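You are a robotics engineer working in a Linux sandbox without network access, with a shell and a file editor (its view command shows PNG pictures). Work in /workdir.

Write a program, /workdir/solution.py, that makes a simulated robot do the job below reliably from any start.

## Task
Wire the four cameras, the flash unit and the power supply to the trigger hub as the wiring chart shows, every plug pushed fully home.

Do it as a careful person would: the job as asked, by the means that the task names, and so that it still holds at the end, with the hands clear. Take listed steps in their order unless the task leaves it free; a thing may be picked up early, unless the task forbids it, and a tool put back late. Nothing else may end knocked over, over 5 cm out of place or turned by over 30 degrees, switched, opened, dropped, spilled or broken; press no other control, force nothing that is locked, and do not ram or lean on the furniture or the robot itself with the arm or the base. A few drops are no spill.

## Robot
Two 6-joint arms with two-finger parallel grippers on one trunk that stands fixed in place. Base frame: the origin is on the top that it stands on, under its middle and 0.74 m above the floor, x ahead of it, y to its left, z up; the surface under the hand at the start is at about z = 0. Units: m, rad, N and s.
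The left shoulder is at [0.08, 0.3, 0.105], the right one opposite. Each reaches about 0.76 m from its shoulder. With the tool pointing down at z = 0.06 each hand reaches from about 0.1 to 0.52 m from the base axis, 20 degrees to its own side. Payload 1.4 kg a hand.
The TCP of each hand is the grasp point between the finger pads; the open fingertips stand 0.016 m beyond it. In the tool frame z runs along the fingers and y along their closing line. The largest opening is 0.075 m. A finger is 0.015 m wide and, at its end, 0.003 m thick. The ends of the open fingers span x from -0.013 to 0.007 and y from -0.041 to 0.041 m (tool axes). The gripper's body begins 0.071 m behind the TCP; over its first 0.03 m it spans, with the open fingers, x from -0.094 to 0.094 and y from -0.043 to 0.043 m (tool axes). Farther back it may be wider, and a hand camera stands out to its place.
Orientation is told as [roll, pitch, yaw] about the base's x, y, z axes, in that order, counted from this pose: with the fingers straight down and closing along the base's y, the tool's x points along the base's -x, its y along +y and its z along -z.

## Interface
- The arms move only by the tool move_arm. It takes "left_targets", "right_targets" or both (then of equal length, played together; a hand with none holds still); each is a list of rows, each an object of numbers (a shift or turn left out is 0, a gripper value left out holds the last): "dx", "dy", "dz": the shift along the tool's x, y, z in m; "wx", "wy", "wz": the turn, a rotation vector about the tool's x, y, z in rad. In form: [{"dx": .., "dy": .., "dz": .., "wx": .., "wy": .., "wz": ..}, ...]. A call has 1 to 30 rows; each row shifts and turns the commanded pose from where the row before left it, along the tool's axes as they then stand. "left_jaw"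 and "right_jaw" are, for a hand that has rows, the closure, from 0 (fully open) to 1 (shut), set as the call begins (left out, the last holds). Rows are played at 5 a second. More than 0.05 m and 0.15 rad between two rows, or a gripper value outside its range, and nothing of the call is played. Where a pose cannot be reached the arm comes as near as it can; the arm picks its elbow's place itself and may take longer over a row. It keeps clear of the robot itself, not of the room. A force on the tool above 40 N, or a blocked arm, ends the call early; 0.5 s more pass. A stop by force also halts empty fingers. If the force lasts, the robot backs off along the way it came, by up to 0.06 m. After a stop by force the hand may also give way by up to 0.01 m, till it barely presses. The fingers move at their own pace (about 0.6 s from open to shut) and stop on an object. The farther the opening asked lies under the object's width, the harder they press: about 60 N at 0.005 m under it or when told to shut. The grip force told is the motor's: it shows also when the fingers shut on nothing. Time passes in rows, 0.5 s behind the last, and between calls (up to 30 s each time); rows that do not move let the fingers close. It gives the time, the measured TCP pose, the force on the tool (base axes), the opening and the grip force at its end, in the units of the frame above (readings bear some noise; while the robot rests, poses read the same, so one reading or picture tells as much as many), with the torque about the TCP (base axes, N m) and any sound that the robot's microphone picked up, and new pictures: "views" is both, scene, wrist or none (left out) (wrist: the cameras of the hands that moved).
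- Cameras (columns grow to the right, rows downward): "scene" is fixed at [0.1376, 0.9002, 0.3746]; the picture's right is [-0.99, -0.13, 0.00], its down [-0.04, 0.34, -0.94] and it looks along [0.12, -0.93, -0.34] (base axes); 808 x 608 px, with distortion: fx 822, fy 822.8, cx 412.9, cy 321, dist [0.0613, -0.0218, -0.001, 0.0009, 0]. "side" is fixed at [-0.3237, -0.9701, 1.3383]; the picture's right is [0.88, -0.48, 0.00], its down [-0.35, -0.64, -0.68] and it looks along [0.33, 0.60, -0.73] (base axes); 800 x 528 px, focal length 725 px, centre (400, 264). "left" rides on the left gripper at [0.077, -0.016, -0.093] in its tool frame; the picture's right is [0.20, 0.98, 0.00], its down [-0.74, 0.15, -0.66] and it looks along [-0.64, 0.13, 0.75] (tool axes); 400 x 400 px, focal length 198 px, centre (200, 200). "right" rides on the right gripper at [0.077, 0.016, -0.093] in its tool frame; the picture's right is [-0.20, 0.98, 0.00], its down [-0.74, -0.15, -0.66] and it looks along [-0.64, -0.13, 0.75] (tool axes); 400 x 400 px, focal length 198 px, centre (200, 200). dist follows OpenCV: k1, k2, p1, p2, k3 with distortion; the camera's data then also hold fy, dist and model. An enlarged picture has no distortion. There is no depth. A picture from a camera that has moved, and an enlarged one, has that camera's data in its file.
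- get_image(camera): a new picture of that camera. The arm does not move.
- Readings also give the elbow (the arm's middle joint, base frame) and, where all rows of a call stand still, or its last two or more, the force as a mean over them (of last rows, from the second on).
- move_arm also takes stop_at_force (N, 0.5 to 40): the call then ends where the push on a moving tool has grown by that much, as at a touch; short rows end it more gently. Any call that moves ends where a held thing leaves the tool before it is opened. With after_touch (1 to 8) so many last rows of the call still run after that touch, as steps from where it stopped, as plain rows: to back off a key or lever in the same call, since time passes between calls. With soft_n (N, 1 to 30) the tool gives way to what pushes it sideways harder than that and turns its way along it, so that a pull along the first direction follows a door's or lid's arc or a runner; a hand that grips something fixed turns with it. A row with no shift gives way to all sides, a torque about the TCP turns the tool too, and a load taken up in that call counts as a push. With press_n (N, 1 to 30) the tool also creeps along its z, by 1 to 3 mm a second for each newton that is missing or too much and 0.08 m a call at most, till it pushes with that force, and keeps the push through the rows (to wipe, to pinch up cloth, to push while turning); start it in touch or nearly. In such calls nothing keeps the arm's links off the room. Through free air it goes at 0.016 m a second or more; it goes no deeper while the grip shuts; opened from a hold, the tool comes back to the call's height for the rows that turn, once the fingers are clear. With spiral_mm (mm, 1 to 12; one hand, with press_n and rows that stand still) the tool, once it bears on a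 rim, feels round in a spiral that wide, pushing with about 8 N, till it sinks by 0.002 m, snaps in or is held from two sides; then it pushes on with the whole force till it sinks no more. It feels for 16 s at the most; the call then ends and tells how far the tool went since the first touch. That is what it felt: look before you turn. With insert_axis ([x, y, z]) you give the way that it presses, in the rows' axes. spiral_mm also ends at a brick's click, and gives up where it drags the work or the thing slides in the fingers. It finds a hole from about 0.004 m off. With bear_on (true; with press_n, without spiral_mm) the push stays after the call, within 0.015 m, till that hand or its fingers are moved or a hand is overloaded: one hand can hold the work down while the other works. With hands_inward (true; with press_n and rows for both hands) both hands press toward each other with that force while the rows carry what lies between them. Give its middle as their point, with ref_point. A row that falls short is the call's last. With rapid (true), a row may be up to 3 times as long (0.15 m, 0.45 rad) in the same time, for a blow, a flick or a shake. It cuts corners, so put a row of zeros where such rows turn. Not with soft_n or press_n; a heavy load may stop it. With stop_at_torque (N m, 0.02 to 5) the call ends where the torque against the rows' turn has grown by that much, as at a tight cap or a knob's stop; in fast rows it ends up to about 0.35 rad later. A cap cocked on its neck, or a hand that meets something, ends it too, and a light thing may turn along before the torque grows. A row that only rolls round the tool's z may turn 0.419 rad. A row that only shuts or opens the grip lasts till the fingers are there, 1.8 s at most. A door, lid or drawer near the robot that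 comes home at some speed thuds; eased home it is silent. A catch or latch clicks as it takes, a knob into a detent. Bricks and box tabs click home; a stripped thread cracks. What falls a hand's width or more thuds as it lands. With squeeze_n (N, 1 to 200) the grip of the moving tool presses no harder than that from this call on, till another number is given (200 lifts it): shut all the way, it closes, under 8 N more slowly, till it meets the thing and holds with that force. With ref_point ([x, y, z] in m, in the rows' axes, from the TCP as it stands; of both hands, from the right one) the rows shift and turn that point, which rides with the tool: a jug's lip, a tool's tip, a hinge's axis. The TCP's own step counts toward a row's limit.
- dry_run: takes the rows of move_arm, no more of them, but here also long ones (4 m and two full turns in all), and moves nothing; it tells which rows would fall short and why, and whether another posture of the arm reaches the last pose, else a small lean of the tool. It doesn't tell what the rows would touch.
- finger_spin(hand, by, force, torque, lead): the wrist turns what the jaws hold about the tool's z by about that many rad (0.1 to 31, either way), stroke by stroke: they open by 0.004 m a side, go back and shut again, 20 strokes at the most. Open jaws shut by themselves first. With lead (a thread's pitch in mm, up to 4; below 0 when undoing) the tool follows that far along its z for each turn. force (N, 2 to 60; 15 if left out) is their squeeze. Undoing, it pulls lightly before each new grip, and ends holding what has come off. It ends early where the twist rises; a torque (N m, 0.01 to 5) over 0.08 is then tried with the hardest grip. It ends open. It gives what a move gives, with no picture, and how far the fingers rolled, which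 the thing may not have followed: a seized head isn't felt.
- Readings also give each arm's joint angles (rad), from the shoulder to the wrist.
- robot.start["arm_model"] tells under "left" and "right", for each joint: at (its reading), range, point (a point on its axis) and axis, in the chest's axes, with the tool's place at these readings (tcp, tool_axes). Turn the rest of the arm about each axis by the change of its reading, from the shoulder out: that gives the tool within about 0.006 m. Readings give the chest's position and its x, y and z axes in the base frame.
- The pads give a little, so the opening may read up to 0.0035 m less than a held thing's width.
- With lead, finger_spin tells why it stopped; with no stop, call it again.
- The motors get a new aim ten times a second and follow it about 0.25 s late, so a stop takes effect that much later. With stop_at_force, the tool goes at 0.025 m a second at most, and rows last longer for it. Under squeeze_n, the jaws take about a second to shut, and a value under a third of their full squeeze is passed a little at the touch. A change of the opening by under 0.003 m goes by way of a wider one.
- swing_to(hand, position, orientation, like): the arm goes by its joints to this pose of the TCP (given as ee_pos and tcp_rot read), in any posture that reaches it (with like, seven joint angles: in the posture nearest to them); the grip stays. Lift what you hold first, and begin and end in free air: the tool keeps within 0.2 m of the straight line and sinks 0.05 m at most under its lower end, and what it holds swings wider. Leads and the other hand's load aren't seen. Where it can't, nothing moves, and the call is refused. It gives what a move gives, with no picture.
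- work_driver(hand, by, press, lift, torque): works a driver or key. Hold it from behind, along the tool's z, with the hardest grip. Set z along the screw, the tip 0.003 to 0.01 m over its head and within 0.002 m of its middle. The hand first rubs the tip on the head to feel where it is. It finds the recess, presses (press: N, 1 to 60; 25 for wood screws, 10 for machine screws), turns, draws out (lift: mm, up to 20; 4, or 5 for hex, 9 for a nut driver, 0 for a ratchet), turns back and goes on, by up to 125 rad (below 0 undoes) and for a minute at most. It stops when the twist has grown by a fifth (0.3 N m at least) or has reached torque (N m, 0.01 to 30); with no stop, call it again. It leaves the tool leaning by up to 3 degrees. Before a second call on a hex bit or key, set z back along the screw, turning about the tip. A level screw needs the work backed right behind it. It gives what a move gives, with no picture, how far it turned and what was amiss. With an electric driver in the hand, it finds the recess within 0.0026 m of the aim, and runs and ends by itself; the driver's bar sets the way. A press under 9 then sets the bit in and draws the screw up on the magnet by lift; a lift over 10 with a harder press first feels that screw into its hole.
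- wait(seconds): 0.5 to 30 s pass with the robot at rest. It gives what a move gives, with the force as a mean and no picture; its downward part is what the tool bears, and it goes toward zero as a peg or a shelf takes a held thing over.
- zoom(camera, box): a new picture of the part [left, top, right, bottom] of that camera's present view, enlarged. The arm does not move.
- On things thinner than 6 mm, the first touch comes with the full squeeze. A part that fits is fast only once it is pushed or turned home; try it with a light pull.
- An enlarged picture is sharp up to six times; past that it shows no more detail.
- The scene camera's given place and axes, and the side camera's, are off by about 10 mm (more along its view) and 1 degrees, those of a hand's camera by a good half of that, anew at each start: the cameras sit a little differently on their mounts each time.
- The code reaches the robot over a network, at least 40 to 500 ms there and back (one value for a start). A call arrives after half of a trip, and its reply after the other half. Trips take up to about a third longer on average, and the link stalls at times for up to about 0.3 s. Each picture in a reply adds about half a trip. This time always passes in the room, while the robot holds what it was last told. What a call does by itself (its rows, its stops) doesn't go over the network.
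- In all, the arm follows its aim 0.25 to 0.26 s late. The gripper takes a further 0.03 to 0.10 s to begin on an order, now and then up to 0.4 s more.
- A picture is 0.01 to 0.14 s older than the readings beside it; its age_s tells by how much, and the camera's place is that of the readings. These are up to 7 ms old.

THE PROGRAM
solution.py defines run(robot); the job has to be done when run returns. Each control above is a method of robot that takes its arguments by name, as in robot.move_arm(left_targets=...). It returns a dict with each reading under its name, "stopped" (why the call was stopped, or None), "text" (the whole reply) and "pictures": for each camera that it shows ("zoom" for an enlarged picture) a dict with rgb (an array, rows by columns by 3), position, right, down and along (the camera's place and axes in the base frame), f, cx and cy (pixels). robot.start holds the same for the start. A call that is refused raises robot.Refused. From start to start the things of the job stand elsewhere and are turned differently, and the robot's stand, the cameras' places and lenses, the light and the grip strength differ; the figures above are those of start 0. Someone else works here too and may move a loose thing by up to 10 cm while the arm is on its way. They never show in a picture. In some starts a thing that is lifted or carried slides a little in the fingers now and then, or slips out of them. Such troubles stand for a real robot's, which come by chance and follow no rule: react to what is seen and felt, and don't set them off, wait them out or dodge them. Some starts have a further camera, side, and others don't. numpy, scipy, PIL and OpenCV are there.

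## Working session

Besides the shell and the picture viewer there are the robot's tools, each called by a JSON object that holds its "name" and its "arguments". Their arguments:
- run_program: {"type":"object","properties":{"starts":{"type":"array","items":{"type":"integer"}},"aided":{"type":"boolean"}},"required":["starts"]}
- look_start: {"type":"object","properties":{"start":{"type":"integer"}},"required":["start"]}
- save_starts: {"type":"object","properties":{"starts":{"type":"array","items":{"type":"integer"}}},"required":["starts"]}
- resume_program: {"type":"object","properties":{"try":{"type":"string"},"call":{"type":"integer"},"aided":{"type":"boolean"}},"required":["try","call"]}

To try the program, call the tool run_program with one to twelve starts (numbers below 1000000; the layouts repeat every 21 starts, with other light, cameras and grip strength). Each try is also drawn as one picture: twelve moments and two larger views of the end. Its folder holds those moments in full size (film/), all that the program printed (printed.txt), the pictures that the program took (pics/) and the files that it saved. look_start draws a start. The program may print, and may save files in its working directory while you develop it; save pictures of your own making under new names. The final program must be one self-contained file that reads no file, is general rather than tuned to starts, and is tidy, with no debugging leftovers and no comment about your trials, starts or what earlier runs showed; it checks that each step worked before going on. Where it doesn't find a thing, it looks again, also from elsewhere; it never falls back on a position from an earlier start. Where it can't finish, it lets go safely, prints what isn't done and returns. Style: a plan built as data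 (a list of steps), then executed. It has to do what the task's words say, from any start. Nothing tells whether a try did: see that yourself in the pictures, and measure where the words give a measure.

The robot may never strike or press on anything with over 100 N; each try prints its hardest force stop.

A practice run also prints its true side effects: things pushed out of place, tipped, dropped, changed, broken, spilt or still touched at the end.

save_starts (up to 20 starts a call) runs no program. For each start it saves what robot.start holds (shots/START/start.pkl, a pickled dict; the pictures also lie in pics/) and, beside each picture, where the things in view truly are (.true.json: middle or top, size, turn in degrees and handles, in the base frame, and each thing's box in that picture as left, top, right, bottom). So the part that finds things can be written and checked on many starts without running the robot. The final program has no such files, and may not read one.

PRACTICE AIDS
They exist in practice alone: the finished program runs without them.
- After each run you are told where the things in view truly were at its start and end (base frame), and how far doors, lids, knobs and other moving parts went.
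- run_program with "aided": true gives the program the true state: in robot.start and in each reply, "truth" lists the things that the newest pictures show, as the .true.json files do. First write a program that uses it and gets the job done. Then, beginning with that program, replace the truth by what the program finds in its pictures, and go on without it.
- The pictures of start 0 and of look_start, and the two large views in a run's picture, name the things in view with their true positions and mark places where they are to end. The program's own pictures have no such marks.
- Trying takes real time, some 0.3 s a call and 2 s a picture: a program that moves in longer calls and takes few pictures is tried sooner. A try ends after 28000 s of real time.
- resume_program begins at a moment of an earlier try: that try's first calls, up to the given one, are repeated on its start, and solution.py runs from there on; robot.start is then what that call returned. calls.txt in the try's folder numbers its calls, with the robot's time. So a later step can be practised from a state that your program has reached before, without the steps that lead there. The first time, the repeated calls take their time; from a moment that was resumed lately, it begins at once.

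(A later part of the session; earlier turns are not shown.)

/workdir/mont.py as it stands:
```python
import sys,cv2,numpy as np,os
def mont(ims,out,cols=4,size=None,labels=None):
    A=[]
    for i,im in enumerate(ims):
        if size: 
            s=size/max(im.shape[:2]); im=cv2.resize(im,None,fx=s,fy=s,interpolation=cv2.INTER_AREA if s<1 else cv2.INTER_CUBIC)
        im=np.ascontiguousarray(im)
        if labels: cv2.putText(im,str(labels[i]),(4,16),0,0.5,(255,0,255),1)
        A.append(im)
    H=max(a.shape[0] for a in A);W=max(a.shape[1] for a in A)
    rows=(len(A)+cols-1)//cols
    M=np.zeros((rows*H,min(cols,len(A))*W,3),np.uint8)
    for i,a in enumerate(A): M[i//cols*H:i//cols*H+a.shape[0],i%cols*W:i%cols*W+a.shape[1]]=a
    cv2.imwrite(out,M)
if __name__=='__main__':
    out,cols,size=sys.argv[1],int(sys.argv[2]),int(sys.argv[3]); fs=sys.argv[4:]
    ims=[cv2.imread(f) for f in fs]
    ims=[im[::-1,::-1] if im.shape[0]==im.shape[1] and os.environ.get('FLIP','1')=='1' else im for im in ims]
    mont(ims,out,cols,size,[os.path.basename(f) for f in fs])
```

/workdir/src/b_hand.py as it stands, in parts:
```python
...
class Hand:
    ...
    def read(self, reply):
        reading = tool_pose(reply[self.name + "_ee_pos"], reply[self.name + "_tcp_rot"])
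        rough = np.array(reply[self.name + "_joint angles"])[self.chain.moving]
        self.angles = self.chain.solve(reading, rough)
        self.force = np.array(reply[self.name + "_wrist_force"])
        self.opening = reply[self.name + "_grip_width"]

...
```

View /workdir/v/b.png

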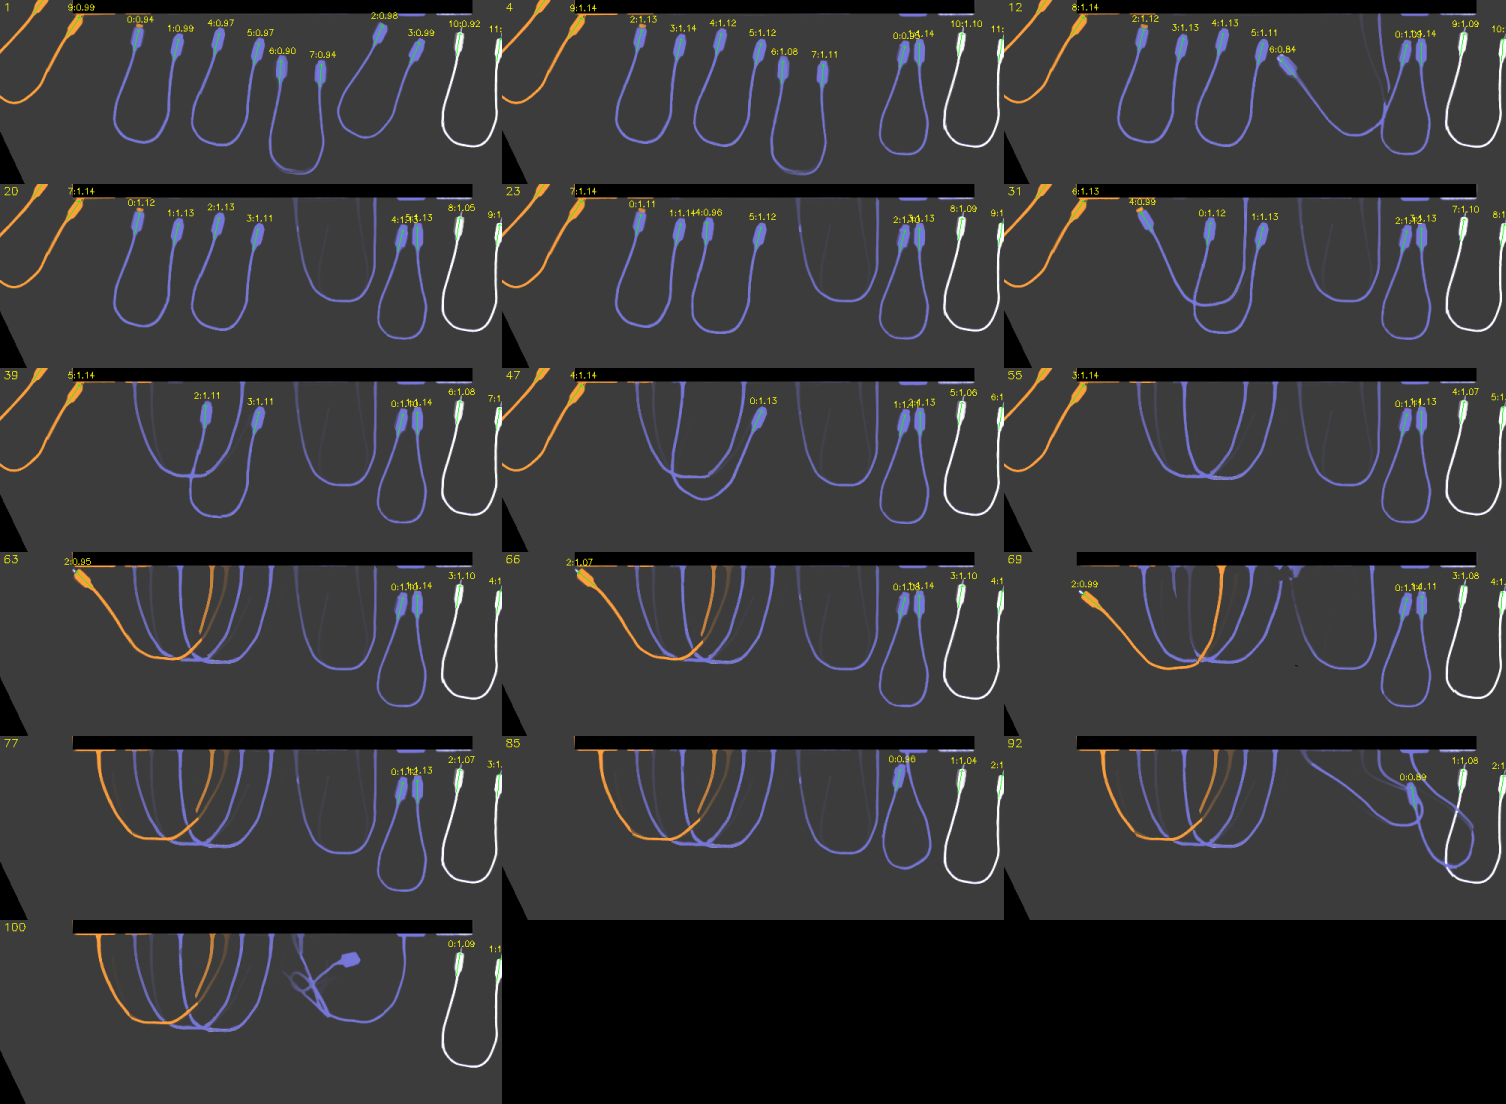

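View /workdir/v/a.png

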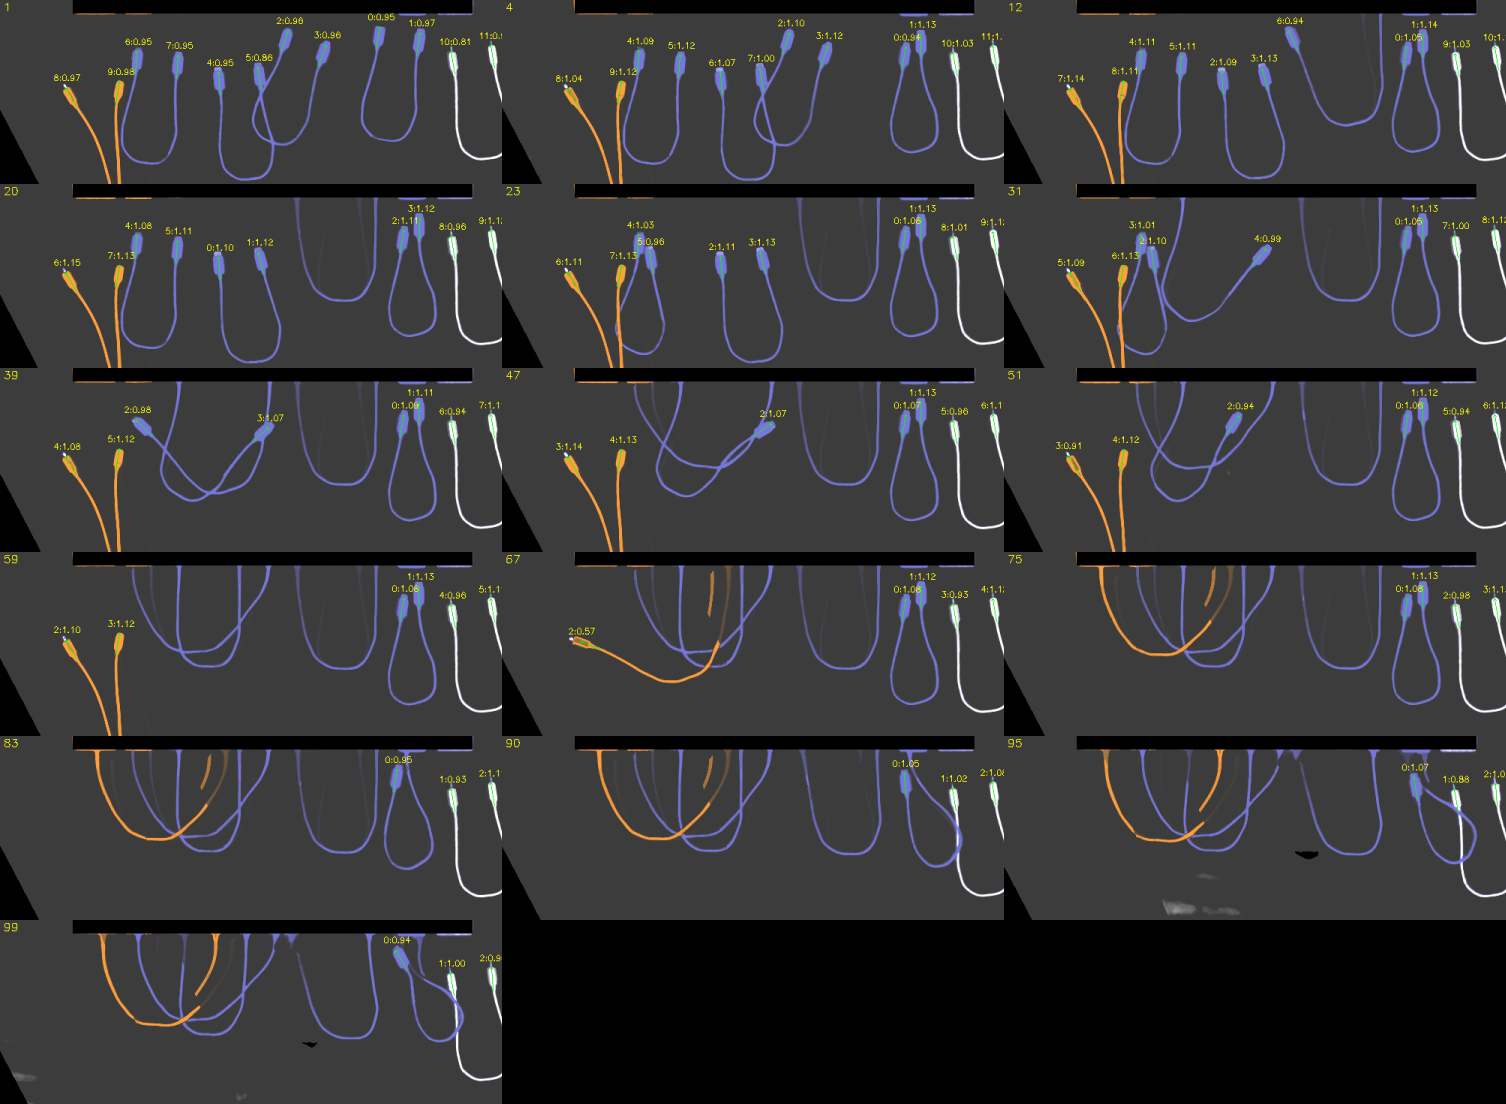

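```bash
cd /workdir && cat runs/029_start*/dbg.txt | grep "lag" | awk '{k=$3; b=int($2); h[k" "b]++} END{for(i in h) print i, h[i]}' | sort -k1,1 -k2,2n | tr '\n' ';'; echo; for s in 0 2 3 7 11 12 16; do echo "== $s"; grep -B4 "the lead is caught" runs/029_start$s/dbg.txt | cut -c1-150 | grep -v "^--"; done; echo; grep -h -B3 "did not get hold" runs/029_start*/dbg.txt | cut -c1-120 | grep -v "^--"
```

```text
False 3 22;False 4 8;False 5 14;False 6 8;False 7 12;False 8 1;False 9 3;False 10 3;False 12 2;False 13 1;False 15 1;False 17 1;False 21 1;False 25 1;True 3 11;True 4 4;True 6 3;True 7 1;True 9 1;True 14 2;True 15 1;True 16 1;True 19 1;True 22 2;
== 0
     F 22 [   9.6 -298.6   50.8] [ 7.2  0.6 -1.8] False
     F 26 [  12.2 -298.5   50.7] [ 0.1  0.  -7.5] False
  try 1 0 0 depth -0.2
      lag 15.6 True [ 8.2  0.4 -8. ]
TROUBLE the lead is caught
== 2
   closed 15.8 [0.4 0.4 2. ]
   held [-0.1  0.1  0. ] [ 0.1  0.8 -0.2] [0.76, 0.72, 0.75, 0.66, 0.68]
   held [0.1 0.1 0.3] [ 0.1 -0.7 -0.1] [0.84, 0.81, 0.81, 0.8, 0.79]
      lag 14.8 True [-0.3  0.2  0. ]
TROUBLE the lead is caught
== 3
   closed 15.5 [ 0.   1.3 -0.8]
   held [-0.1  0.1 -0.3] [-0.1  1.4  0. ] [0.71, 0.54, 0.74, 0.5, 0.66]
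   held [-0.  -0.   0.1] [-0.  -0.3  0. ] [0.78, 0.68, 0.74, 0.7, 0.5]
      lag 7.1 True [ 0. -1. -1.]
TROUBLE the lead is caught
  try 0 0 0 depth 0.0
      lag 6.3 True [-1.2 -2.1 -0.5]
   line up [-2.4 -6.6 -1.5]
      lag 9.2 True [-1.4  0.4 -0.8]
TROUBLE the lead is caught
== 7
     F 22 [  10.4 -298.3   49.9] [ 1.  -0.2 -6.7] False
     F 26 [  13.3 -297.8   50.4] [-0.7 -0.4 -8.3] False
  try 1 0 0 depth 0.0
      lag 14.7 True [10.4 -1.  -6.8]
TROUBLE the lead is caught
== 11
   closed 15.9 [0.6 0.3 1.6]
   held [-0.6 -0.2  1.2] [-0.1 -0.7  0.1] [0.77, 0.67, 0.79, 0.7, 0.58]
   held [-0.9 -0.1  0.3] [-0.  -0.6  0. ] [0.9, 0.77, 0.92, 0.61, 0.83]
      lag 19.1 True [1.7 2.3 0.7]
TROUBLE the lead is caught
   closed 15.9 [-2.   0.3  2.5]
   held [-0.5 -0.2  0.9] [-0.2 -0.3  0.1] [0.73, 0.64, 0.81, 0.57, 0.59]
   held [-0.8 -0.1  0.2] [-0.2 -0.4 -0. ] [0.8, 0.76, 0.73, 0.7, 0.71]
      lag 16.5 True [-0.9  0.  -0.6]
TROUBLE the lead is caught
== 12
     F 18 [   8.9 -298.7   50.6] [ 2.4 -1.  -6.6] False
     F 22 [   9.9 -300.1   50.6] [ 1.2  0.9 -4.1] False
     F 26 [  13.3 -300.    50.6] [-0.8  0.4 -9.8] False
      lag 22.2 True [ 4.9 -1.7 -5.6]
TROUBLE the lead is caught
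== 16
   closed 15.8 [-0.1  0.   1.5]
   held [-0.5 -0.2  1.1] [-0.1 -0.7  0.1] [0.68, 0.65, 0.67, 0.66, 0.52]
   held [-0.6 -0.   0.3] [-0.  -0.9 -0.1] [0.9, 0.85, 0.92, 0.79, 0.82]
      lag 22.2 True [-0.5 -1.9 -0.6]
TROUBLE the lead is caught

   hover [-2.6  4.2  0.8] [3.  3.  1.7] z 6.8 [0.67, 0.26, 0.67]
   down [ 0.2 -1.5  1. ] z 6.5 0.69 [ 3.  -0.1  0.1]
   closed 1.9 [ 1.2 -0.8  0.8]
TROUBLE the fingers did not get hold of the plug alone
   hover [-1.9  1.3  0.9] [-0.8  1.1 -0.5] z 6.9 [0.89, 0.89]
   down [0.5 0.2 0.6] z 6.4 0.88 [ 3.7 -0.5  0.1]
   closed 1.8 [-1.  -0.1  1. ]
TROUBLE the fingers did not get hold of the plug alone
   hover [-0.7  1.8  1.1] [-0.8  1.3  0.5] z 7.1 [0.9, 0.9]
   down [0.5 1.2 0.9] z 6.1 0.89 [-0.3 -0.3  0. ]
   closed 1.6 [-0.6 -0.5  0.1]
TROUBLE the fingers did not get hold of the plug alone
   hover [-0.4  1.1  0.8] [-0.7  1.1  1.5] z 6.8 [0.89, 0.89]
   down [0.2 0.6 0.2] z 6.2 0.85 [-2.1  0.5 -0.5]
   closed 1.8 [-1.7  0.6  0.5]
TROUBLE the fingers did not get hold of the plug alone
   hover [-3.2  0.7  0.3] [ 0.4 -0.   2.6] z 6.3 [0.89, 0.89]
   down [ 0.9 -1.6  0.1] z 6.5 0.76 [-1.   0.1 -0.7]
   closed 1.8 [0.2 0.5 0.1]
TROUBLE the fingers did not get hold of the plug alone
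   hover [-2.4  3.7 -0.7] [-0.5 -1.1 -2. ] z 4.8 [0.42, 0.24, 0.42, 0.23]
   down [-0.2  0.2  1. ] z 4.5 0.71 [ 0.5 -0.4 -1. ]
   closed 1.8 [-0.1  0.7 -0.8]
TROUBLE the fingers did not get hold of the plug alone
```

```bash
cd /workdir && cat src/a_geometry.py | sed -n 1,140p; sed -n 1,75p src/d_row.py
```

```text
"""Wire the cameras, the flash unit and the power supply to the trigger hub.

The hands' cameras are first calibrated against what they see. From then on all poses are given
in the row's frame: x into the devices' front faces, y to the left from the hub's middle, z up
from the table.
"""
import itertools
from dataclasses import dataclass

import cv2
import numpy as np
from numpy.lib.stride_tricks import sliding_window_view
from scipy import ndimage
from scipy.spatial.transform import Rotation

MM = 0.001
AHEAD, LEFT, UP = np.eye(3)
FINGERS_DOWN = np.diag([-1.0, 1.0, -1.0])


class Trouble(Exception):
    """A step did not go as planned."""


# ---------------------------------------------------------------- geometry

def turn(vector):
    return cv2.Rodrigues(np.asarray(vector, float).reshape(3, 1))[0]


def turn_vector(matrix):
    return Rotation.from_matrix(matrix[:3, :3]).as_rotvec()


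def frame(position=(0, 0, 0), rotation=np.eye(3)):
    pose = np.eye(4)
    pose[:3, :3], pose[:3, 3] = rotation, position
    return pose


def nudge(step):
    """The frame of a shift and a rotation vector, given as six numbers."""
    return frame(step[:3], turn(step[3:]))


def inverse(pose):
    return frame(-pose[:3, :3].T @ pose[:3, 3], pose[:3, :3].T)


def apply(pose, points):
    return np.asarray(points) @ pose[:3, :3].T + pose[:3, 3]


def shifted(pose, shift):
    return frame(pose[:3, 3] + shift, pose[:3, :3])


def difference(goal, pose):
    """Shift and rotation vector that take pose to goal."""
    return np.r_[goal[:3, 3] - pose[:3, 3], turn_vector(goal[:3, :3] @ pose[:3, :3].T)]


def tool_pose(position, roll_pitch_yaw):
    return frame(position, Rotation.from_euler("xyz", roll_pitch_yaw).as_matrix() @ FINGERS_DOWN)


def picture_pose(picture):
    axes = np.array([picture["right"], picture["down"], picture["along"]]).T
    return frame(picture["position"], Rotation.from_matrix(axes).as_matrix())


def unit(vectors):
    return vectors / np.maximum(np.linalg.norm(vectors, axis=-1, keepdims=True), 1e-12)


def wrap(angle):
    return (angle + np.pi) % (2 * np.pi) - np.pi


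def heading(pose):
    return np.arctan2(pose[1, 0], pose[0, 0])


def level(pose):
    return frame(pose[:3, 3], turn(heading(pose) * UP))


def grid(origin, down, across):
    """Points origin + d + a, with a row for each d in down and a column for each a in across."""
    return origin + np.asarray(down)[:, None] + np.asarray(across)[None]


def peak(values):
    return np.unravel_index(np.argmax(values), values.shape)


# ---------------------------------------------------------------- an arm's model

SAG = np.array([0.0, 3.3, 0.9, 6.7, 10.9, 7.6]) * 1e-3  # rad a link yields for each N m
HAND_WEIGHT, HAND_CENTRE = 10.0, np.array([0.01, 0.0, -0.12])


class Chain:
    """An arm's joints, and what calibration has found out about them and the hand's camera."""

    def __init__(self, start, name):
        model = start["arm_model"][name]
        chest = frame(start["chest position"], np.array(start["chest axes"]).T)
        self.moving = [i for i, (low, high) in enumerate(model["range"]) if high > low]
        self.home = np.array(model["at"])[self.moving]
        self.limits = np.array(model["range"])[self.moving]
        self.points = apply(chest, np.array(model["point"])[self.moving])
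        self.axes = unit(np.array(model["axis"])[self.moving] @ chest[:3, :3].T)
        self.twists = np.zeros((6, 4, 4))
        self.twists[:, :3, :3] = np.cross(np.eye(3), self.axes[:, None])
        self.twists[:, :3, 3] = np.cross(self.points, self.axes)
        tool_axes = Rotation.from_matrix(np.array(model["tool_axes"]).T).as_matrix()
        self.tool = chest @ frame(model["tcp"], tool_axes)
        self.lens = (inverse(tool_pose(start[name + "_ee_pos"], start[name + "_tcp_rot"]))
                     @ picture_pose(start["pictures"][name]))
        self.world = np.eye(4)
        self.errors = np.zeros(15)  # joint offsets, the camera's shift and turn, the arm's shift

    @property
    def mount(self):
        """The camera's frame in the tool's."""
        return self.lens @ nudge(self.errors[6:12])

    @property
    def base(self):
        return self.world @ frame(self.errors[12:])

    def forward(self, angles):
        """The tool's pose as the robot would read it, and its Jacobian; also for many postures."""
        turned = (angles - self.home)[..., None, None]
        steps = (np.eye(4) + np.sin(turned) * self.twists
                 + (1 - np.cos(turned)) * (self.twists @ self.twists))
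        for joint in range(1, 6):
            steps[..., joint, :, :] = steps[..., joint - 1, :, :] @ steps[..., joint, :, :]
        pose = steps[..., 5, :, :] @ self.tool
# ---------------------------------------------------------------- the row of devices

@dataclass(frozen=True)
class Kind:
    """The measures of a kind of plug and its socket."""
    name: str
    width: float
    height: float
    rounding: float
    tip: float
    hole: tuple


BODY, RELIEF = 28 * MM, 9 * MM
DATA = Kind("data", 17 * MM, 11 * MM, 2.5 * MM, 9 * MM, (13.0 * MM, 5.5 * MM))
POWER = Kind("power", 12 * MM, 12 * MM, 3 * MM, 9 * MM, (6.3 * MM,))
SYNC = Kind("sync", 12 * MM, 12 * MM, 3 * MM, 14 * MM, (4.3 * MM,))
KINDS = (DATA, POWER, SYNC)


@dataclass(frozen=True)
class Socket:
    name: str
    kind: Kind
    y: float

    @property
    def place(self):
        return self.y * LEFT + SOCKET_HEIGHT * UP


SOCKET_HEIGHT = 0.050
SUPPLY, FLASH = Socket("the supply's OUT", POWER, 0.3), Socket("the flash's SYNC", SYNC, -0.3)
HUB_POWER, HUB_FLASH = Socket("POWER", POWER, 0.1), Socket("FLASH", SYNC, -0.1)
HUB_PORTS = [Socket(f"CAM {i + 1}", DATA, 0.06 - 0.04 * i) for i in range(4)]
CAMERAS = [Socket(f"camera {i + 1} from the left", DATA, y)
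           for i, y in enumerate((0.228, 0.165, -0.165, -0.228))]
SOCKETS = [SUPPLY, FLASH, HUB_POWER, HUB_FLASH, *HUB_PORTS, *CAMERAS]
HUES = {"red": (0, 14), "yellow": (48, 10), "green": (125, 35), "blue": (220, 30)}  # middle, width
CHART_DEPTH = 0.13


def outline_kernels(kind, pitch):
    """The direction in which it gets brighter round a socket's hole, across and down."""
    steps = np.arange(-int(0.009 / pitch), int(0.009 / pitch) + 1) * pitch
    across, down = np.meshgrid(steps, steps)
    if kind is DATA:
        outside = np.maximum(abs(across) - kind.hole[0] / 2, abs(down) - kind.hole[1] / 2)
    else:
        outside = np.hypot(across, down) - kind.hole[0] / 2
    down, across = np.gradient(np.tanh(outside / (0.35 * MM)))
    across *= 2 if kind is DATA else 1
    total = np.hypot(across, down).sum()
    return (across / total).astype(np.float32), (down / total).astype(np.float32)


def socket_likeness(view, points, kind, pitch):
    """How like a socket each of a grid of points looks, and how much of its outline shows."""
    colours, seen = view.unwarp(points)
    seen = ndimage.binary_erosion(seen, iterations=3, border_value=1)
    light = cv2.GaussianBlur(np.log(colours.max(axis=2) + 15), (0, 0), 0.25 * MM / pitch)
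    down, across = np.gradient(light, pitch / MM)
    scale = (seen / (np.hypot(across, down) + 0.15)).astype(np.float32)
    kernels = outline_kernels(kind, pitch)
    likeness = sum(cv2.filter2D(slope * scale, -1, kernel)
                   for slope, kernel in zip((across, down), kernels))
    return likeness, cv2.filter2D(seen.astype(np.float32), -1, np.hypot(*kernels))


def front_plane(points):
    """A frame on the upright plane on which most low features lie, its x pointing away."""
    points = points[(points[:, 2] > 0.015) & (points[:, 2] < 0.065) & (points[:, 0] > 0.3)]
    edges, slopes = np.arange(0.3, 0.62, 0.0005), np.arange(-0.3, 0.3, 0.002)
    votes = [np.histogram(points[:, 0] - slope * points[:, 1], edges)[0] for slope in slopes]
    i, j = peak(ndimage.gaussian_filter1d(np.array(votes, float), 2))
```

```bash
cd /workdir && cat xdev.py | head -60; head -5 runs/029_start16/calls.txt; grep -n -A32 "PLACE.*the flash's SYNC" runs/029_start0/dbg.txt | cut -c1-130 | head -64
```

```text
import pickle,time,traceback,zlib
_f=open('dbg.txt','w'); _k=open('keep.pkl','wb'); _t0=time.time()
np.set_printoptions(precision=1,suppress=True,linewidth=200)
def say(*a): print(*a,file=_f,flush=True)
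def show(P): return f'{P[:3,3]*1000} {np.degrees(turn_vector(P))}'
def _plain(o):
    if isinstance(o,View): return dict(T='View',rgb=o.rgb,focal=o.focal,centre=o.centre,angles=o.angles,tool=o.tool,pose=o.pose,eye=o.eye,free=np.packbits(o.free>0.99),chain=dict(o.chain.__dict__))
    if isinstance(o,Kind): return dict(T='Kind',name=o.name)
    if isinstance(o,Socket): return dict(T='Socket',name=o.name)
    if isinstance(o,Plug): return dict(T='Plug',kind=o.kind.name,pose=o.pose,score=o.score)
    if isinstance(o,TableMap): return None
    if isinstance(o,(list,tuple)): return [_plain(x) for x in o]
    return o
_n=[0]
def keep(tag,*a):
    pickle.dump((tag,_plain(a)),_k); _k.flush(); say(f'      [{_n[0]} {tag} t={time.time()-_t0:.0f}]') if tag in('table','lost') else None; _n[0]+=1
_run=run
def run(robot):
    try: _run(robot)
    except Exception: say(traceback.format_exc())
    say('END',round(time.time()-_t0),'cpu',round(time.process_time()))
1 1.3 s move_arm
2 5.4 s move_arm
3 5.5 s get_image
4 5.8 s zoom
5 10.3 s move_arm
286:PLACE sync [ -82.5 -341.3    6. ] -60 -> the flash's SYNC right -0.6 
287-   hover [ 2.9 -0.6  2.1] [-1.1  0.4 -5.1] z 8.1 [0.84, 0.07, 0.86]
288-   down [ 0.2 -0.   0.5] z 7.4 0.72 [-1.8 -1.  -1.2]
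289-   closed 10.6 [-0.9  0.   0.6]
290-   held [-0.5 -0.2  0.4] [ 0.  -0.3  0. ] [0.67, 0.5, 0.72, 0.38, 0.69]
291-   held [-0.1 -0.1 -0. ] [0.  0.9 0. ] [0.53, 0.43, 0.55, 0.26, 0.35]
292-   held [-0.1 -0.1 -0.1] [0.  0.7 0. ] [0.7, 0.61, 0.68, 0.32, 0.41]
293-   socket [ 0.   0.9 -0.3] 0.84 1.0
294-  try 0 0 0 depth -0.2
295-   line up [0.9 1.  1. ]
296-   line up [ 0.  -0.  -0.3]
297-   touch [ 3.3 -0.   0.4] [ 0.2 -0.5 -1.3] False
298-     F 5 [   4.  -299.3   50.2] [ 1.   0.9 -0.2] False
299-     F 13 [   8.  -299.    50.4] [-2.3  0.  -4.2] False
300-     F 18 [   9.  -299.2   50.5] [ 5.   1.9 -1.8] False
301-     F 22 [   9.6 -298.6   50.8] [ 7.2  0.6 -1.8] False
302-     F 26 [  12.2 -298.5   50.7] [ 0.1  0.  -7.5] False
303-  try 1 0 0 depth -0.2
304-      lag 15.6 True [ 8.2  0.4 -8. ]
305-TROUBLE the lead is caught
306-      [122 table t=2859]
307-leads [[('s', -116, -353, -75, 0.98)]]
308:PLACE sync [-116.3 -352.5    6. ] -75 -> the flash's SYNC right -0.6 
309-   hover [2.5 1.8 2.3] [-0.9 -0.2 -0.4] z 8.3 [0.82, 0.09, 0.83]
310-   down [ 0.3 -0.1  0.9] z 7.8 0.71 [-2.8 -1.3 -1.2]
311-   closed 10.8 [-1.5 -0.6 -0.8]
312-   held [-0.6 -0.2  0.8] [ 0.  -0.5  0. ] [0.74, 0.51, 0.78, 0.43, 0.67]
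313-   held [-0.2 -0.1  0. ] [0.  0.6 0. ] [0.5, 0.42, 0.55, 0.24, 0.37]
314-   held [-0.1 -0.1 -0.1] [ 0.   0.8 -0. ] [0.65, 0.52, 0.65, 0.3, 0.41]
315-   socket [ 0.   1.4 -0.5] 0.85 1.0
316-  try 0 0 0 depth -0.2
317-   line up [-0.3  0.5  0.1]
318-   touch [ 4.  -0.7  0.3] [-2.7  0.7 -2.1] False
319-     F 5 [   4.3 -299.3   50.2] [-1.8  1.3 -1.7] False
320-     F 13 [   8.5 -299.1   50.4] [ 2.8  1.2 -3.7] False
321-     F 18 [   9.2 -297.9   50.6] [-1.9 -0.5 -5. ] False
322-     F 22 [  10.4 -298.6   50.5] [ 3.1  0.  -4.1] False
323-     F 26 [  10.8 -299.1   50.7] [ 5.5  1.7 -3.2] False
324-  try 1 0 0 depth -0.2
325-   line up [0.8 0.2 0.1]
326-   touch [4.4 0.2 0.6] [-2.8 -0.6 -3.5] False
327-     F 5 [   4.7 -298.6   50.6] [-2.6  1.1 -4.3] False
328-     F 13 [   8.6 -299.4   51. ] [ 3.3  2.2 -1.9] False
329-     F 18 [  10.1 -299.4   50.9] [ 2.7  3.1 -2.1] False
330-     F 22 [  10.4 -299.    51.1] [ 2.6 -0.5 -3.9] False
331-     F 26 [  14.  -298.9   51.1] [ 5.2  1.6 -4.8] True
332-  HOME the flash's SYNC after 2
333-   seat [  -0.8 -299.1   49.7] [ 0.7  0.9 -0.2] [-0.3  0.5 -0.3] 0.0 0.7
334-   seat [-0.2 61.6 50.5] [-0.3 -0.2  0. ] [0.  0.3 0.1] 0.9 0.91
335-   seat [  1.1 101.   49.4] [-0.2  0.6  0. ] [-0.3  0.2 -0.3] 0.95 0.95
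336-   seat [ -0.3 166.9  50.7] [-0.1 -0.4  0. ] [-0.   0.4  0.1] 0.79 0.78
337-   seat [  0.4 228.4  50.2] [-0.1  0.8  0. ] [0.1 0.2 0.2] 0.88 0.88
338-   seat [  0.6 300.4  49.3] [-0.5  1.5  0. ] [-0.1  0.1  0.2] 0.86 0.86
339-     F 12 [  9.4 299.8  50.5] [-1.3  0.4  1.4] False
340-     F 19 [  9.4 300.2  50.4] [-5.4 -0.7 -0.2] False
```

```bash
cd /workdir && python - <<'E'
import glob,re
for f in sorted(glob.glob('runs/02[2-9]_start*/dbg.txt')):
    L=open(f).read().split('\n'); cur=None
    for l in L:
        if l.startswith(('PLACE','RELAY','TROUBLE')) or 'HOME' in l:
            if cur: print(f[5:17],cur[0],'|',' '.join(cur[1]),'|',l[:22])
            cur=None
            if l.startswith('PLACE sync'): cur=(l.split('->')[1][-24:],[])
        elif cur and l.strip().startswith('F '):
            m=re.match(r'\s*F (\d+) \[\s*(\S+)',l); cur[1].append(f'{m[1]}:{m[2]}')
E
sed -n 140,215p src/a_geometry.py; grep -n "def finger_sections" -A22 src/*.py | cut -d- -f3-
```

```text
025_start0/d  FLASH right -0.5 | 6:7.3 9:7.7 12:9. 14:9.5 16:10.1 18:10.7 6:7.2 9:8.2 12:9.1 14:9.6 16:9.9 18:10.8 20:11.3 6:7. 9:8.4 12:8.9 14:9.6 16:10.2 18:10.7 20:11.2 6:7.2 9:8. 12:9. 14:9.6 16:10.2 18:10.7 20:11.3 6:7.2 9:7.8 12:9. 14:9.6 16:10.1 18:10.5 20:11.2 6:7. 9:8.3 12:9.2 14:9.4 16:9.9 18:10.6 6:7.3 9:8.4 12:9.2 14:9.7 16:10.2 18:10.8 20:11.5 6:7.4 9:8.1 12:9. 14:9.6 16:10.1 18:10.6 6:7.4 9:8.2 12:9.4 14:9.9 16:10.3 18:10.9 6:7.5 9:8.4 12:9.4 14:9.9 | TROUBLE the plug did n
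025_start1/d  FLASH right -0.5 | 6:16.4 9:17.3 12:18.1 14:18.6 16:19.1 18:19.6 6:16.3 9:17.1 12:18. 14:18.5 16:18.9 18:19.5 20:19.9 6:16.3 9:17.1 12:17.9 14:18.3 16:19. 18:19.5 6:16.3 9:16.9 12:17.9 14:18.3 16:18.9 18:19.5 6:16.6 9:17.2 12:18.1 14:18.6 16:19.1 18:19.8 6:16.3 9:17. 12:17.9 14:18.3 16:18.9 18:19.4 6:16.2 9:17.1 12:18.1 14:18.4 16:19. 18:19.5 20:19.9 6:16.1 9:16.9 12:17.7 14:18.2 16:18.7 6:16.3 9:17.1 12:17.7 6:16.4 9:17.3 12:18. 14:18.5 | TROUBLE the plug did n
028_start1/d  FLASH right -0.5 | 5:5.2 13:10.2 18:12.9 22:14.9 |   HOME FLASH after 1
028_start1/d  flash's SYNC right -0.5 |  | TROUBLE the plug sits 
028_start1/d  flash's SYNC right -0.5 | 5:5.8 13:11.1 18:11.9 22:15.4 |   HOME the flash's SYN
028_start2/d  FLASH right -0.5 | 5:5.2 13:10.3 18:13.9 |   HOME FLASH after 1
028_start2/d  flash's SYNC right -0.5 | 5:5. 13:9.5 18:10.8 22:14.5 |   HOME the flash's SYN
029_start0/d  FLASH right -0.5  | 5:4.8 13:9.3 18:12.4 22:13.7 |   HOME FLASH after 1
029_start0/d flash's SYNC right -0.6  | 5:4. 13:8. 18:9. 22:9.6 26:12.2 | TROUBLE the lead is ca
029_start0/d flash's SYNC right -0.6  | 5:4.3 13:8.5 18:9.2 22:10.4 26:10.8 5:4.7 13:8.6 18:10.1 22:10.4 26:14. |   HOME the flash's SYN
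029_start12/  FLASH right -0.5  | 5:6.5 13:10.9 18:12. 22:15.3 |   HOME FLASH after 1
029_start12/ flash's SYNC right -0.6  | 5:4.8 13:8.9 18:9.4 22:10.3 26:11.1 5:5. 13:8.5 18:9. 22:10.2 26:12.8 5:1.9 13:2.1 5:5.3 13:6.5 5:2.1 13:2.4 5:4.8 13:8.7 18:8.9 22:9.9 26:13.3 | TROUBLE the lead is ca
029_start12/ flash's SYNC right -0.6  | 5:4.8 13:8.7 18:8.9 22:10. 26:10.5 5:5.3 13:8.5 18:9.5 22:10.4 26:10.7 5:5. 13:9.2 18:9.5 22:10.4 26:11.1 5:4.7 13:8.6 18:9.8 22:10.7 26:11.1 5:5.3 13:9.3 18:10.1 22:11.1 26:11.7 5:5.6 13:9.5 18:10.2 22:11.5 26:15.5 |   HOME the flash's SYN
029_start13/  FLASH right -0.5  | 5:4.5 13:9.4 18:13.7 |   HOME FLASH after 1
029_start13/ flash's SYNC right -0.6  | 5:3.2 13:4. 5:6.2 13:10.3 18:10.9 22:11.4 26:15. |   HOME the flash's SYN
029_start16/  FLASH right -0.5  | 5:4.3 13:9. 18:12.8 |   HOME FLASH after 1
029_start16/ flash's SYNC right -0.6  | 5:3.5 13:6.3 18:6.9 22:8.2 26:12.1 |   HOME the flash's SYN
029_start18/  FLASH right -0.5  | 5:4.6 13:9.2 18:12.8 |   HOME FLASH after 1
029_start2/d  FLASH right -0.5  | 5:5.3 13:10.1 18:14.4 |   HOME FLASH after 1
029_start2/d flash's SYNC right -0.6  | 5:3.5 13:7.1 18:7.7 22:10.6 26:12.7 |   HOME the flash's SYN
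029_start5/d  FLASH right -0.5  | 5:5.6 13:9.9 18:14.1 |   HOME FLASH after 1
029_start5/d flash's SYNC right -0.6  | 5:4.5 13:8.7 18:9.6 22:10.4 26:14.1 |   HOME the flash's SYN
029_start7/d flash's SYNC right -0.6  | 5:4.5 13:8.9 18:9.6 22:10.4 26:13.3 | TROUBLE the lead is ca
029_start7/d flash's SYNC right -0.6  | 5:4.8 13:8.5 18:9.1 22:10.3 26:14.8 |   HOME the flash's SYN
029_start7/d  FLASH right -0.5  | 5:4.6 13:8.6 18:10.6 22:14.1 |   HOME FLASH after 1
        pose = steps[..., 5, :, :] @ self.tool
        axes = (steps[..., :3, :3] @ self.axes[..., None])[..., 0]
        points = (steps[..., :3, :3] @ self.points[..., None])[..., 0] + steps[..., :3, 3]
        columns = np.concatenate([np.cross(axes, pose[..., None, :3, 3] - points), axes], axis=-1)
        return pose, np.swapaxes(columns, -1, -2)

    def solve(self, goal, angles):
        """Joint angles for a pose as it would be read, starting from the given ones."""
        for _ in range(30):
            pose, jacobian = self.forward(angles)
            error = difference(goal, pose)
            if np.abs(error).max() < 1e-6:
                break
            step = np.linalg.solve(jacobian.T @ jacobian + 1e-6 * np.eye(6), jacobian.T @ error)
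            angles = angles + step * min(1.0, 0.3 / np.abs(step).max())
        return angles

    def margin(self, angles):
        """How far the nearest joint is from an end of its range."""
        return min((angles - self.limits[:, 0]).min(), (self.limits[:, 1] - angles).min())

    def torques(self, angles, force, point):
        """The joint torques of a force that acts at a point of the tool."""
        pose, jacobian = self.forward(angles)
        moment = np.cross(pose[..., :3, :3] @ point, force)
        wrench = np.concatenate(np.broadcast_arrays(force, moment), axis=-1)
        return np.sum(jacobian * wrench[..., None], axis=-2)

    def bend(self, angles):
        """By how much the links stand off the joints' readings."""
        return self.errors[:6] + SAG * self.torques(angles, -HAND_WEIGHT * UP, HAND_CENTRE)

    def true_pose(self, angles):
        return self.base @ self.forward(angles + self.bend(angles))[0]

    def true_angles(self, goal, angles):
        """The joint readings, near the given ones, at which the tool truly stands at goal."""
        links = self.solve(inverse(self.base) @ goal, angles + self.errors[:6])
        return links - self.bend(links - self.bend(links))


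class View:
    """A picture of a hand's camera, with the arm's state when it was taken."""

    def __init__(self, picture, chain, angles):
        self.rgb = np.ascontiguousarray(picture["rgb"])
        self.focal = picture["f"]
        self.centre = np.array([picture["cx"], picture["cy"]]) - 0.5
        self.chain, self.angles = chain, angles
        self.free = np.ones(self.rgb.shape[:2], np.float32)  # 0 where the gripper is in the way
        self.locate()

    def locate(self):
        self.tool = self.chain.true_pose(self.angles)
        self.pose = self.tool @ self.chain.mount
        self.eye = self.pose[:3, 3]

    def pixels(self, local):
        """Where points given in the camera's axes show."""
        return local[..., :2] / np.maximum(local[..., 2:], 1e-3) * self.focal + self.centre

    def project(self, points):
        return self.pixels(apply(inverse(self.pose), points))

    def directions(self, pixels):
        """Unit rays through pixels, in the camera's axes."""
        flat = (np.asarray(pixels, float) - self.centre) / self.focal
        return unit(np.concatenate([flat, np.ones_like(flat[..., :1])], axis=-1))

    def unwarp(self, points):
        """The colours at a grid of points in space, and where they can be seen."""
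        pixels = self.project(points).astype(np.float32)
        return (cv2.remap(self.rgb, pixels, None, cv2.INTER_LINEAR).astype(np.float32),
                cv2.remap(self.free, pixels, None, cv2.INTER_LINEAR) > 0.99)


src/c_calib.py:27:def finger_sections(opening):
    """The corners of each finger's sections, in tool axes."""
    return np.array([[[(x, FINGERTIP[1] + side * (opening / 2 + y), z) for x in (near, far)
                       for y in (inner, outer)] for z, near, far, inner, outer in FINGER]
                     for side in (-1, 1)])


def mask_fingers(view, opening):
    """Mark the fingers in a view, from their shape."""
    covered = np.zeros(view.free.shape, np.uint8)
    for finger in view.pixels(apply(inverse(view.chain.mount), finger_sections(opening))):
        for part in (finger[:2], finger[1:3]):
            cv2.fillConvexPoly(covered, cv2.convexHull(part.reshape(-1, 2).round().astype(np.int32)), 1)
    view.free = view.free * ~ndimage.binary_dilation(covered, iterations=2)
    return view


def fingertip_rays(views):
    """Rays to the two fingertips, in the camera's axes, the one at the tool's -y first."""
    dark = gripper_silhouette(views)
    middle = int(views[0].pixels(inverse(views[0].chain.mount)[:3, 3])[0])
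    tips = []
    for columns in (slice(0, middle), slice(middle, None)):
```

```bash
cd /workdir && cat dev.py | head -70; cat u26.py | head -50; python - <<'E'
import pickle,numpy as np
s=pickle.load(open('shots/0/start.pkl','rb')); m=s['arm_model']['right']; print(np.round(m['range'],2)); print(np.round(m['axis'],2)); print(np.round(m['point'],3), m['tcp'])
E
```

```text
import pickle,glob,json,time,sys,copy,os
for _f in sorted(glob.glob('/workdir/src/[a-y]_*.py')): exec(compile(open(_f).read(),_f,'exec'))
np.set_printoptions(precision=2,suppress=True,linewidth=200)
from mont import mont
def load_survey(run):
    log=pickle.load(open(f'runs/{run}/log.pkl','rb')); st=log[0][1]
    ch={h:Chain(st,h) for h in('left','right')}; out={}
    for e in log[1:]:
        h=e[0].lstrip('f') if e[0][0]=='f' else e[0]; o=e[3]; c=ch[h]
        q=c.solve(tool_pose(o[h+'_ee_pos'],o[h+'_tcp_rot']),np.array(o[h+'_joint angles'])[c.moving])
        qc=c.solve(frame(e[1],e[2]),q); q=q-np.array([2.5,0.3,0,0.6,1.7,1.6])*MM*np.clip((qc-q)/0.004,-1,1)
        out.setdefault(e[0],[]).append([View(p,c,q) for p in [o['pictures'][h]]+e[4]])
    return st,ch,out
def truth_plugs(s):
    T={}
    for f in glob.glob(f'shots/{s%21}/pics/*.true.json'):
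        for t in json.load(open(f))['things']:
            if 'plug' in t['name']: T[tuple(t['centre'])]=t
    return list(T.values())
RUNS=['011_start0','011_start3','010_start5','011_start6','011_start9','011_start11']
def old_views(run):
    st,ch,S=load_survey(run); views=[];tips={};close=[]
    for h in ch:
        full=[v[0] for v in S[h]]; z=[v[1] for v in S[h][:6]]
        f=copy.copy(z[0]); f.rgb=np.zeros_like(f.rgb); f.rgb[40:]=S['f'+h][0][1].rgb[:-40]
        full[0].free=(~ndimage.binary_dilation(gripper_silhouette(full),iterations=3)).astype(np.float32)
        for vs in S[h]:
            for v in vs: mask_gripper(v,full[0])
        views+=full+z; close+=z; tips[ch[h]]=fingertip_rays(z+[f])
    return st,ch,S,views,tips,close
def overlay(v,kind,pose,k=1.25,txt=''):
    im=cv2.resize((v.rgb[...,::-1]*(0.75+0.25*v.free[...,None])).astype(np.uint8),None,fx=k,fy=k,interpolation=cv2.INTER_CUBIC)
    if pose is not None:
        P,N=plug_outline(v,kind,pose)
        for p in v.project(apply(pose,P)): cv2.circle(im,tuple(((p+.5)*k*16-8).astype(int)),10,(0,255,0),-1,cv2.LINE_AA,4)
        cv2.circle(im,tuple(((v.project(apply(pose,kind.tip*AHEAD))+.5)*k).astype(int)),2,(255,0,255),-1)
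    im=np.ascontiguousarray(im[::-1,::-1]); cv2.putText(im,txt,(4,14),0,.45,(0,255,255)); return im
def say(*a): print(*a)
def keep(*a): pass
def show(P): return f'{P[:3,3]*1000} {np.degrees(turn_vector(P))}'
def _back(o):
    K={k.name:k for k in KINDS}
    if isinstance(o,list): return [_back(x) for x in o]
    if not isinstance(o,dict): return o
    if o['T']=='View':
        v=View.__new__(View); v.__dict__.update(o); v.free=np.unpackbits(o['free']).reshape(400,400).astype(np.float32); v.chain=Chain.__new__(Chain); v.chain.__dict__.update(o['chain']); return v
    if o['T']=='Kind': return K[o['name']]
    if o['T']=='Socket': return next(s for s in SOCKETS if s.name==o['name'])
    if o['T']=='Plug': return Plug(K[o['kind']],o['pose'],o['score'])
def kept(run):
    f=open(glob.glob(f'runs/{run}*/keep.pkl')[0],'rb'); out=[]
    while 1:
        try: t,a=pickle.load(f); out.append((t,*_back(a)))
        except EOFError: return out
SURV=[0,1,2,4,7,8,12,13,16,18]
def survey_of(s,run='026'):
    _,views,tips=kept(f'{run}_start{s}/')[0] if 0 else kept_exact(f'{run}_start{s}')[0]
    n=len(views)//2; T={}
    for k in(0,1):
        c=views[k*n].chain; T[c]=tips[k]
        for v in views[k*n:(k+1)*n]: v.chain=c
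    return views,T,[v for v in views if v.focal>300]
def kept_exact(run):
    f=open(f'runs/{run}/keep.pkl','rb'); out=[]
    while 1:
        try: t,a=pickle.load(f); out.append((t,*_back(a)))
        except EOFError: return out
kept=kept_exact
def cal_of(s):
    fn=f'v/cal{s}.pkl'; views,T,close=survey_of(s)
from dev import *
import io,contextlib
class R:
    def dry_run(s,**k): return dict(text='')
def job_of(run,s,idx=1):
    r=R(); r.start=pickle.load(open(f'shots/{s%21}/start.pkl','rb')); J=Job(r); K=kept(run); V=K[0][1]
    for h,v in zip(J.hands,(V[0],V[-1])):
        h.chain=v.chain; h.angles=h.aim=h.chain.true_angles(station(h,PARKED),h.chain.home)
    J.wires=[Wire('power',SUPPLY,HUB_POWER),Wire('flash',FLASH,HUB_FLASH)]+[Wire(n,CAMERAS[c],HUB_PORTS[p]) for n,c,p in(('red',0,0),('green',1,1),('blue',3,2),('yellow',2,3))]
    J.read_table(K[idx][1]); return J
if __name__=='__main__':
  for s in SURV:
    print('==',s); J=job_of(f'026_start{s}',s); O=J.best_order(J.wires); J.wires=list(O)
    for i,w in enumerate(J.wires):
        for w2 in J.wires[i+1:]:
            for p in O[w2]:
                if w.blocks(p):
                    t=time.time(); g=next(J.better_spots(p,None,[w])); print('   ',w.name,'blocks',w2.name,(p.middle*1000).round(),round(np.degrees(heading(p.pose))),round(w.distance(p.pose)*1000),'->',(apply(g,-BODY/2*AHEAD)*1000).round(),round(np.degrees(heading(g))),round(w.distance(g)*1000),round(time.time()-t,1))
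[[-2.58  3.02]
 [-1.54  2.06]
 [ 0.    0.  ]
 [ 0.03  3.05]
 [-1.54  1.54]
 [ 0.03  3.11]
 [-2.06  2.06]]
[[ 0.    0.    1.  ]
 [-0.01  1.    0.  ]
 [ 0.    0.    0.  ]
 [-0.01  1.    0.  ]
 [-0.01  1.    0.  ]
 [-1.   -0.01  0.02]
 [-0.02  0.01 -1.  ]]
[[ 0.06  -0.3   -0.041]
 [ 0.08  -0.3    0.   ]
 [ 0.08  -0.3    0.   ]
 [ 0.196 -0.299  0.237]
 [ 0.447 -0.297  0.255]
 [ 0.485 -0.297  0.18 ]
 [ 0.445 -0.296  0.145]] [0.399, -0.2949, 0.0151]
```

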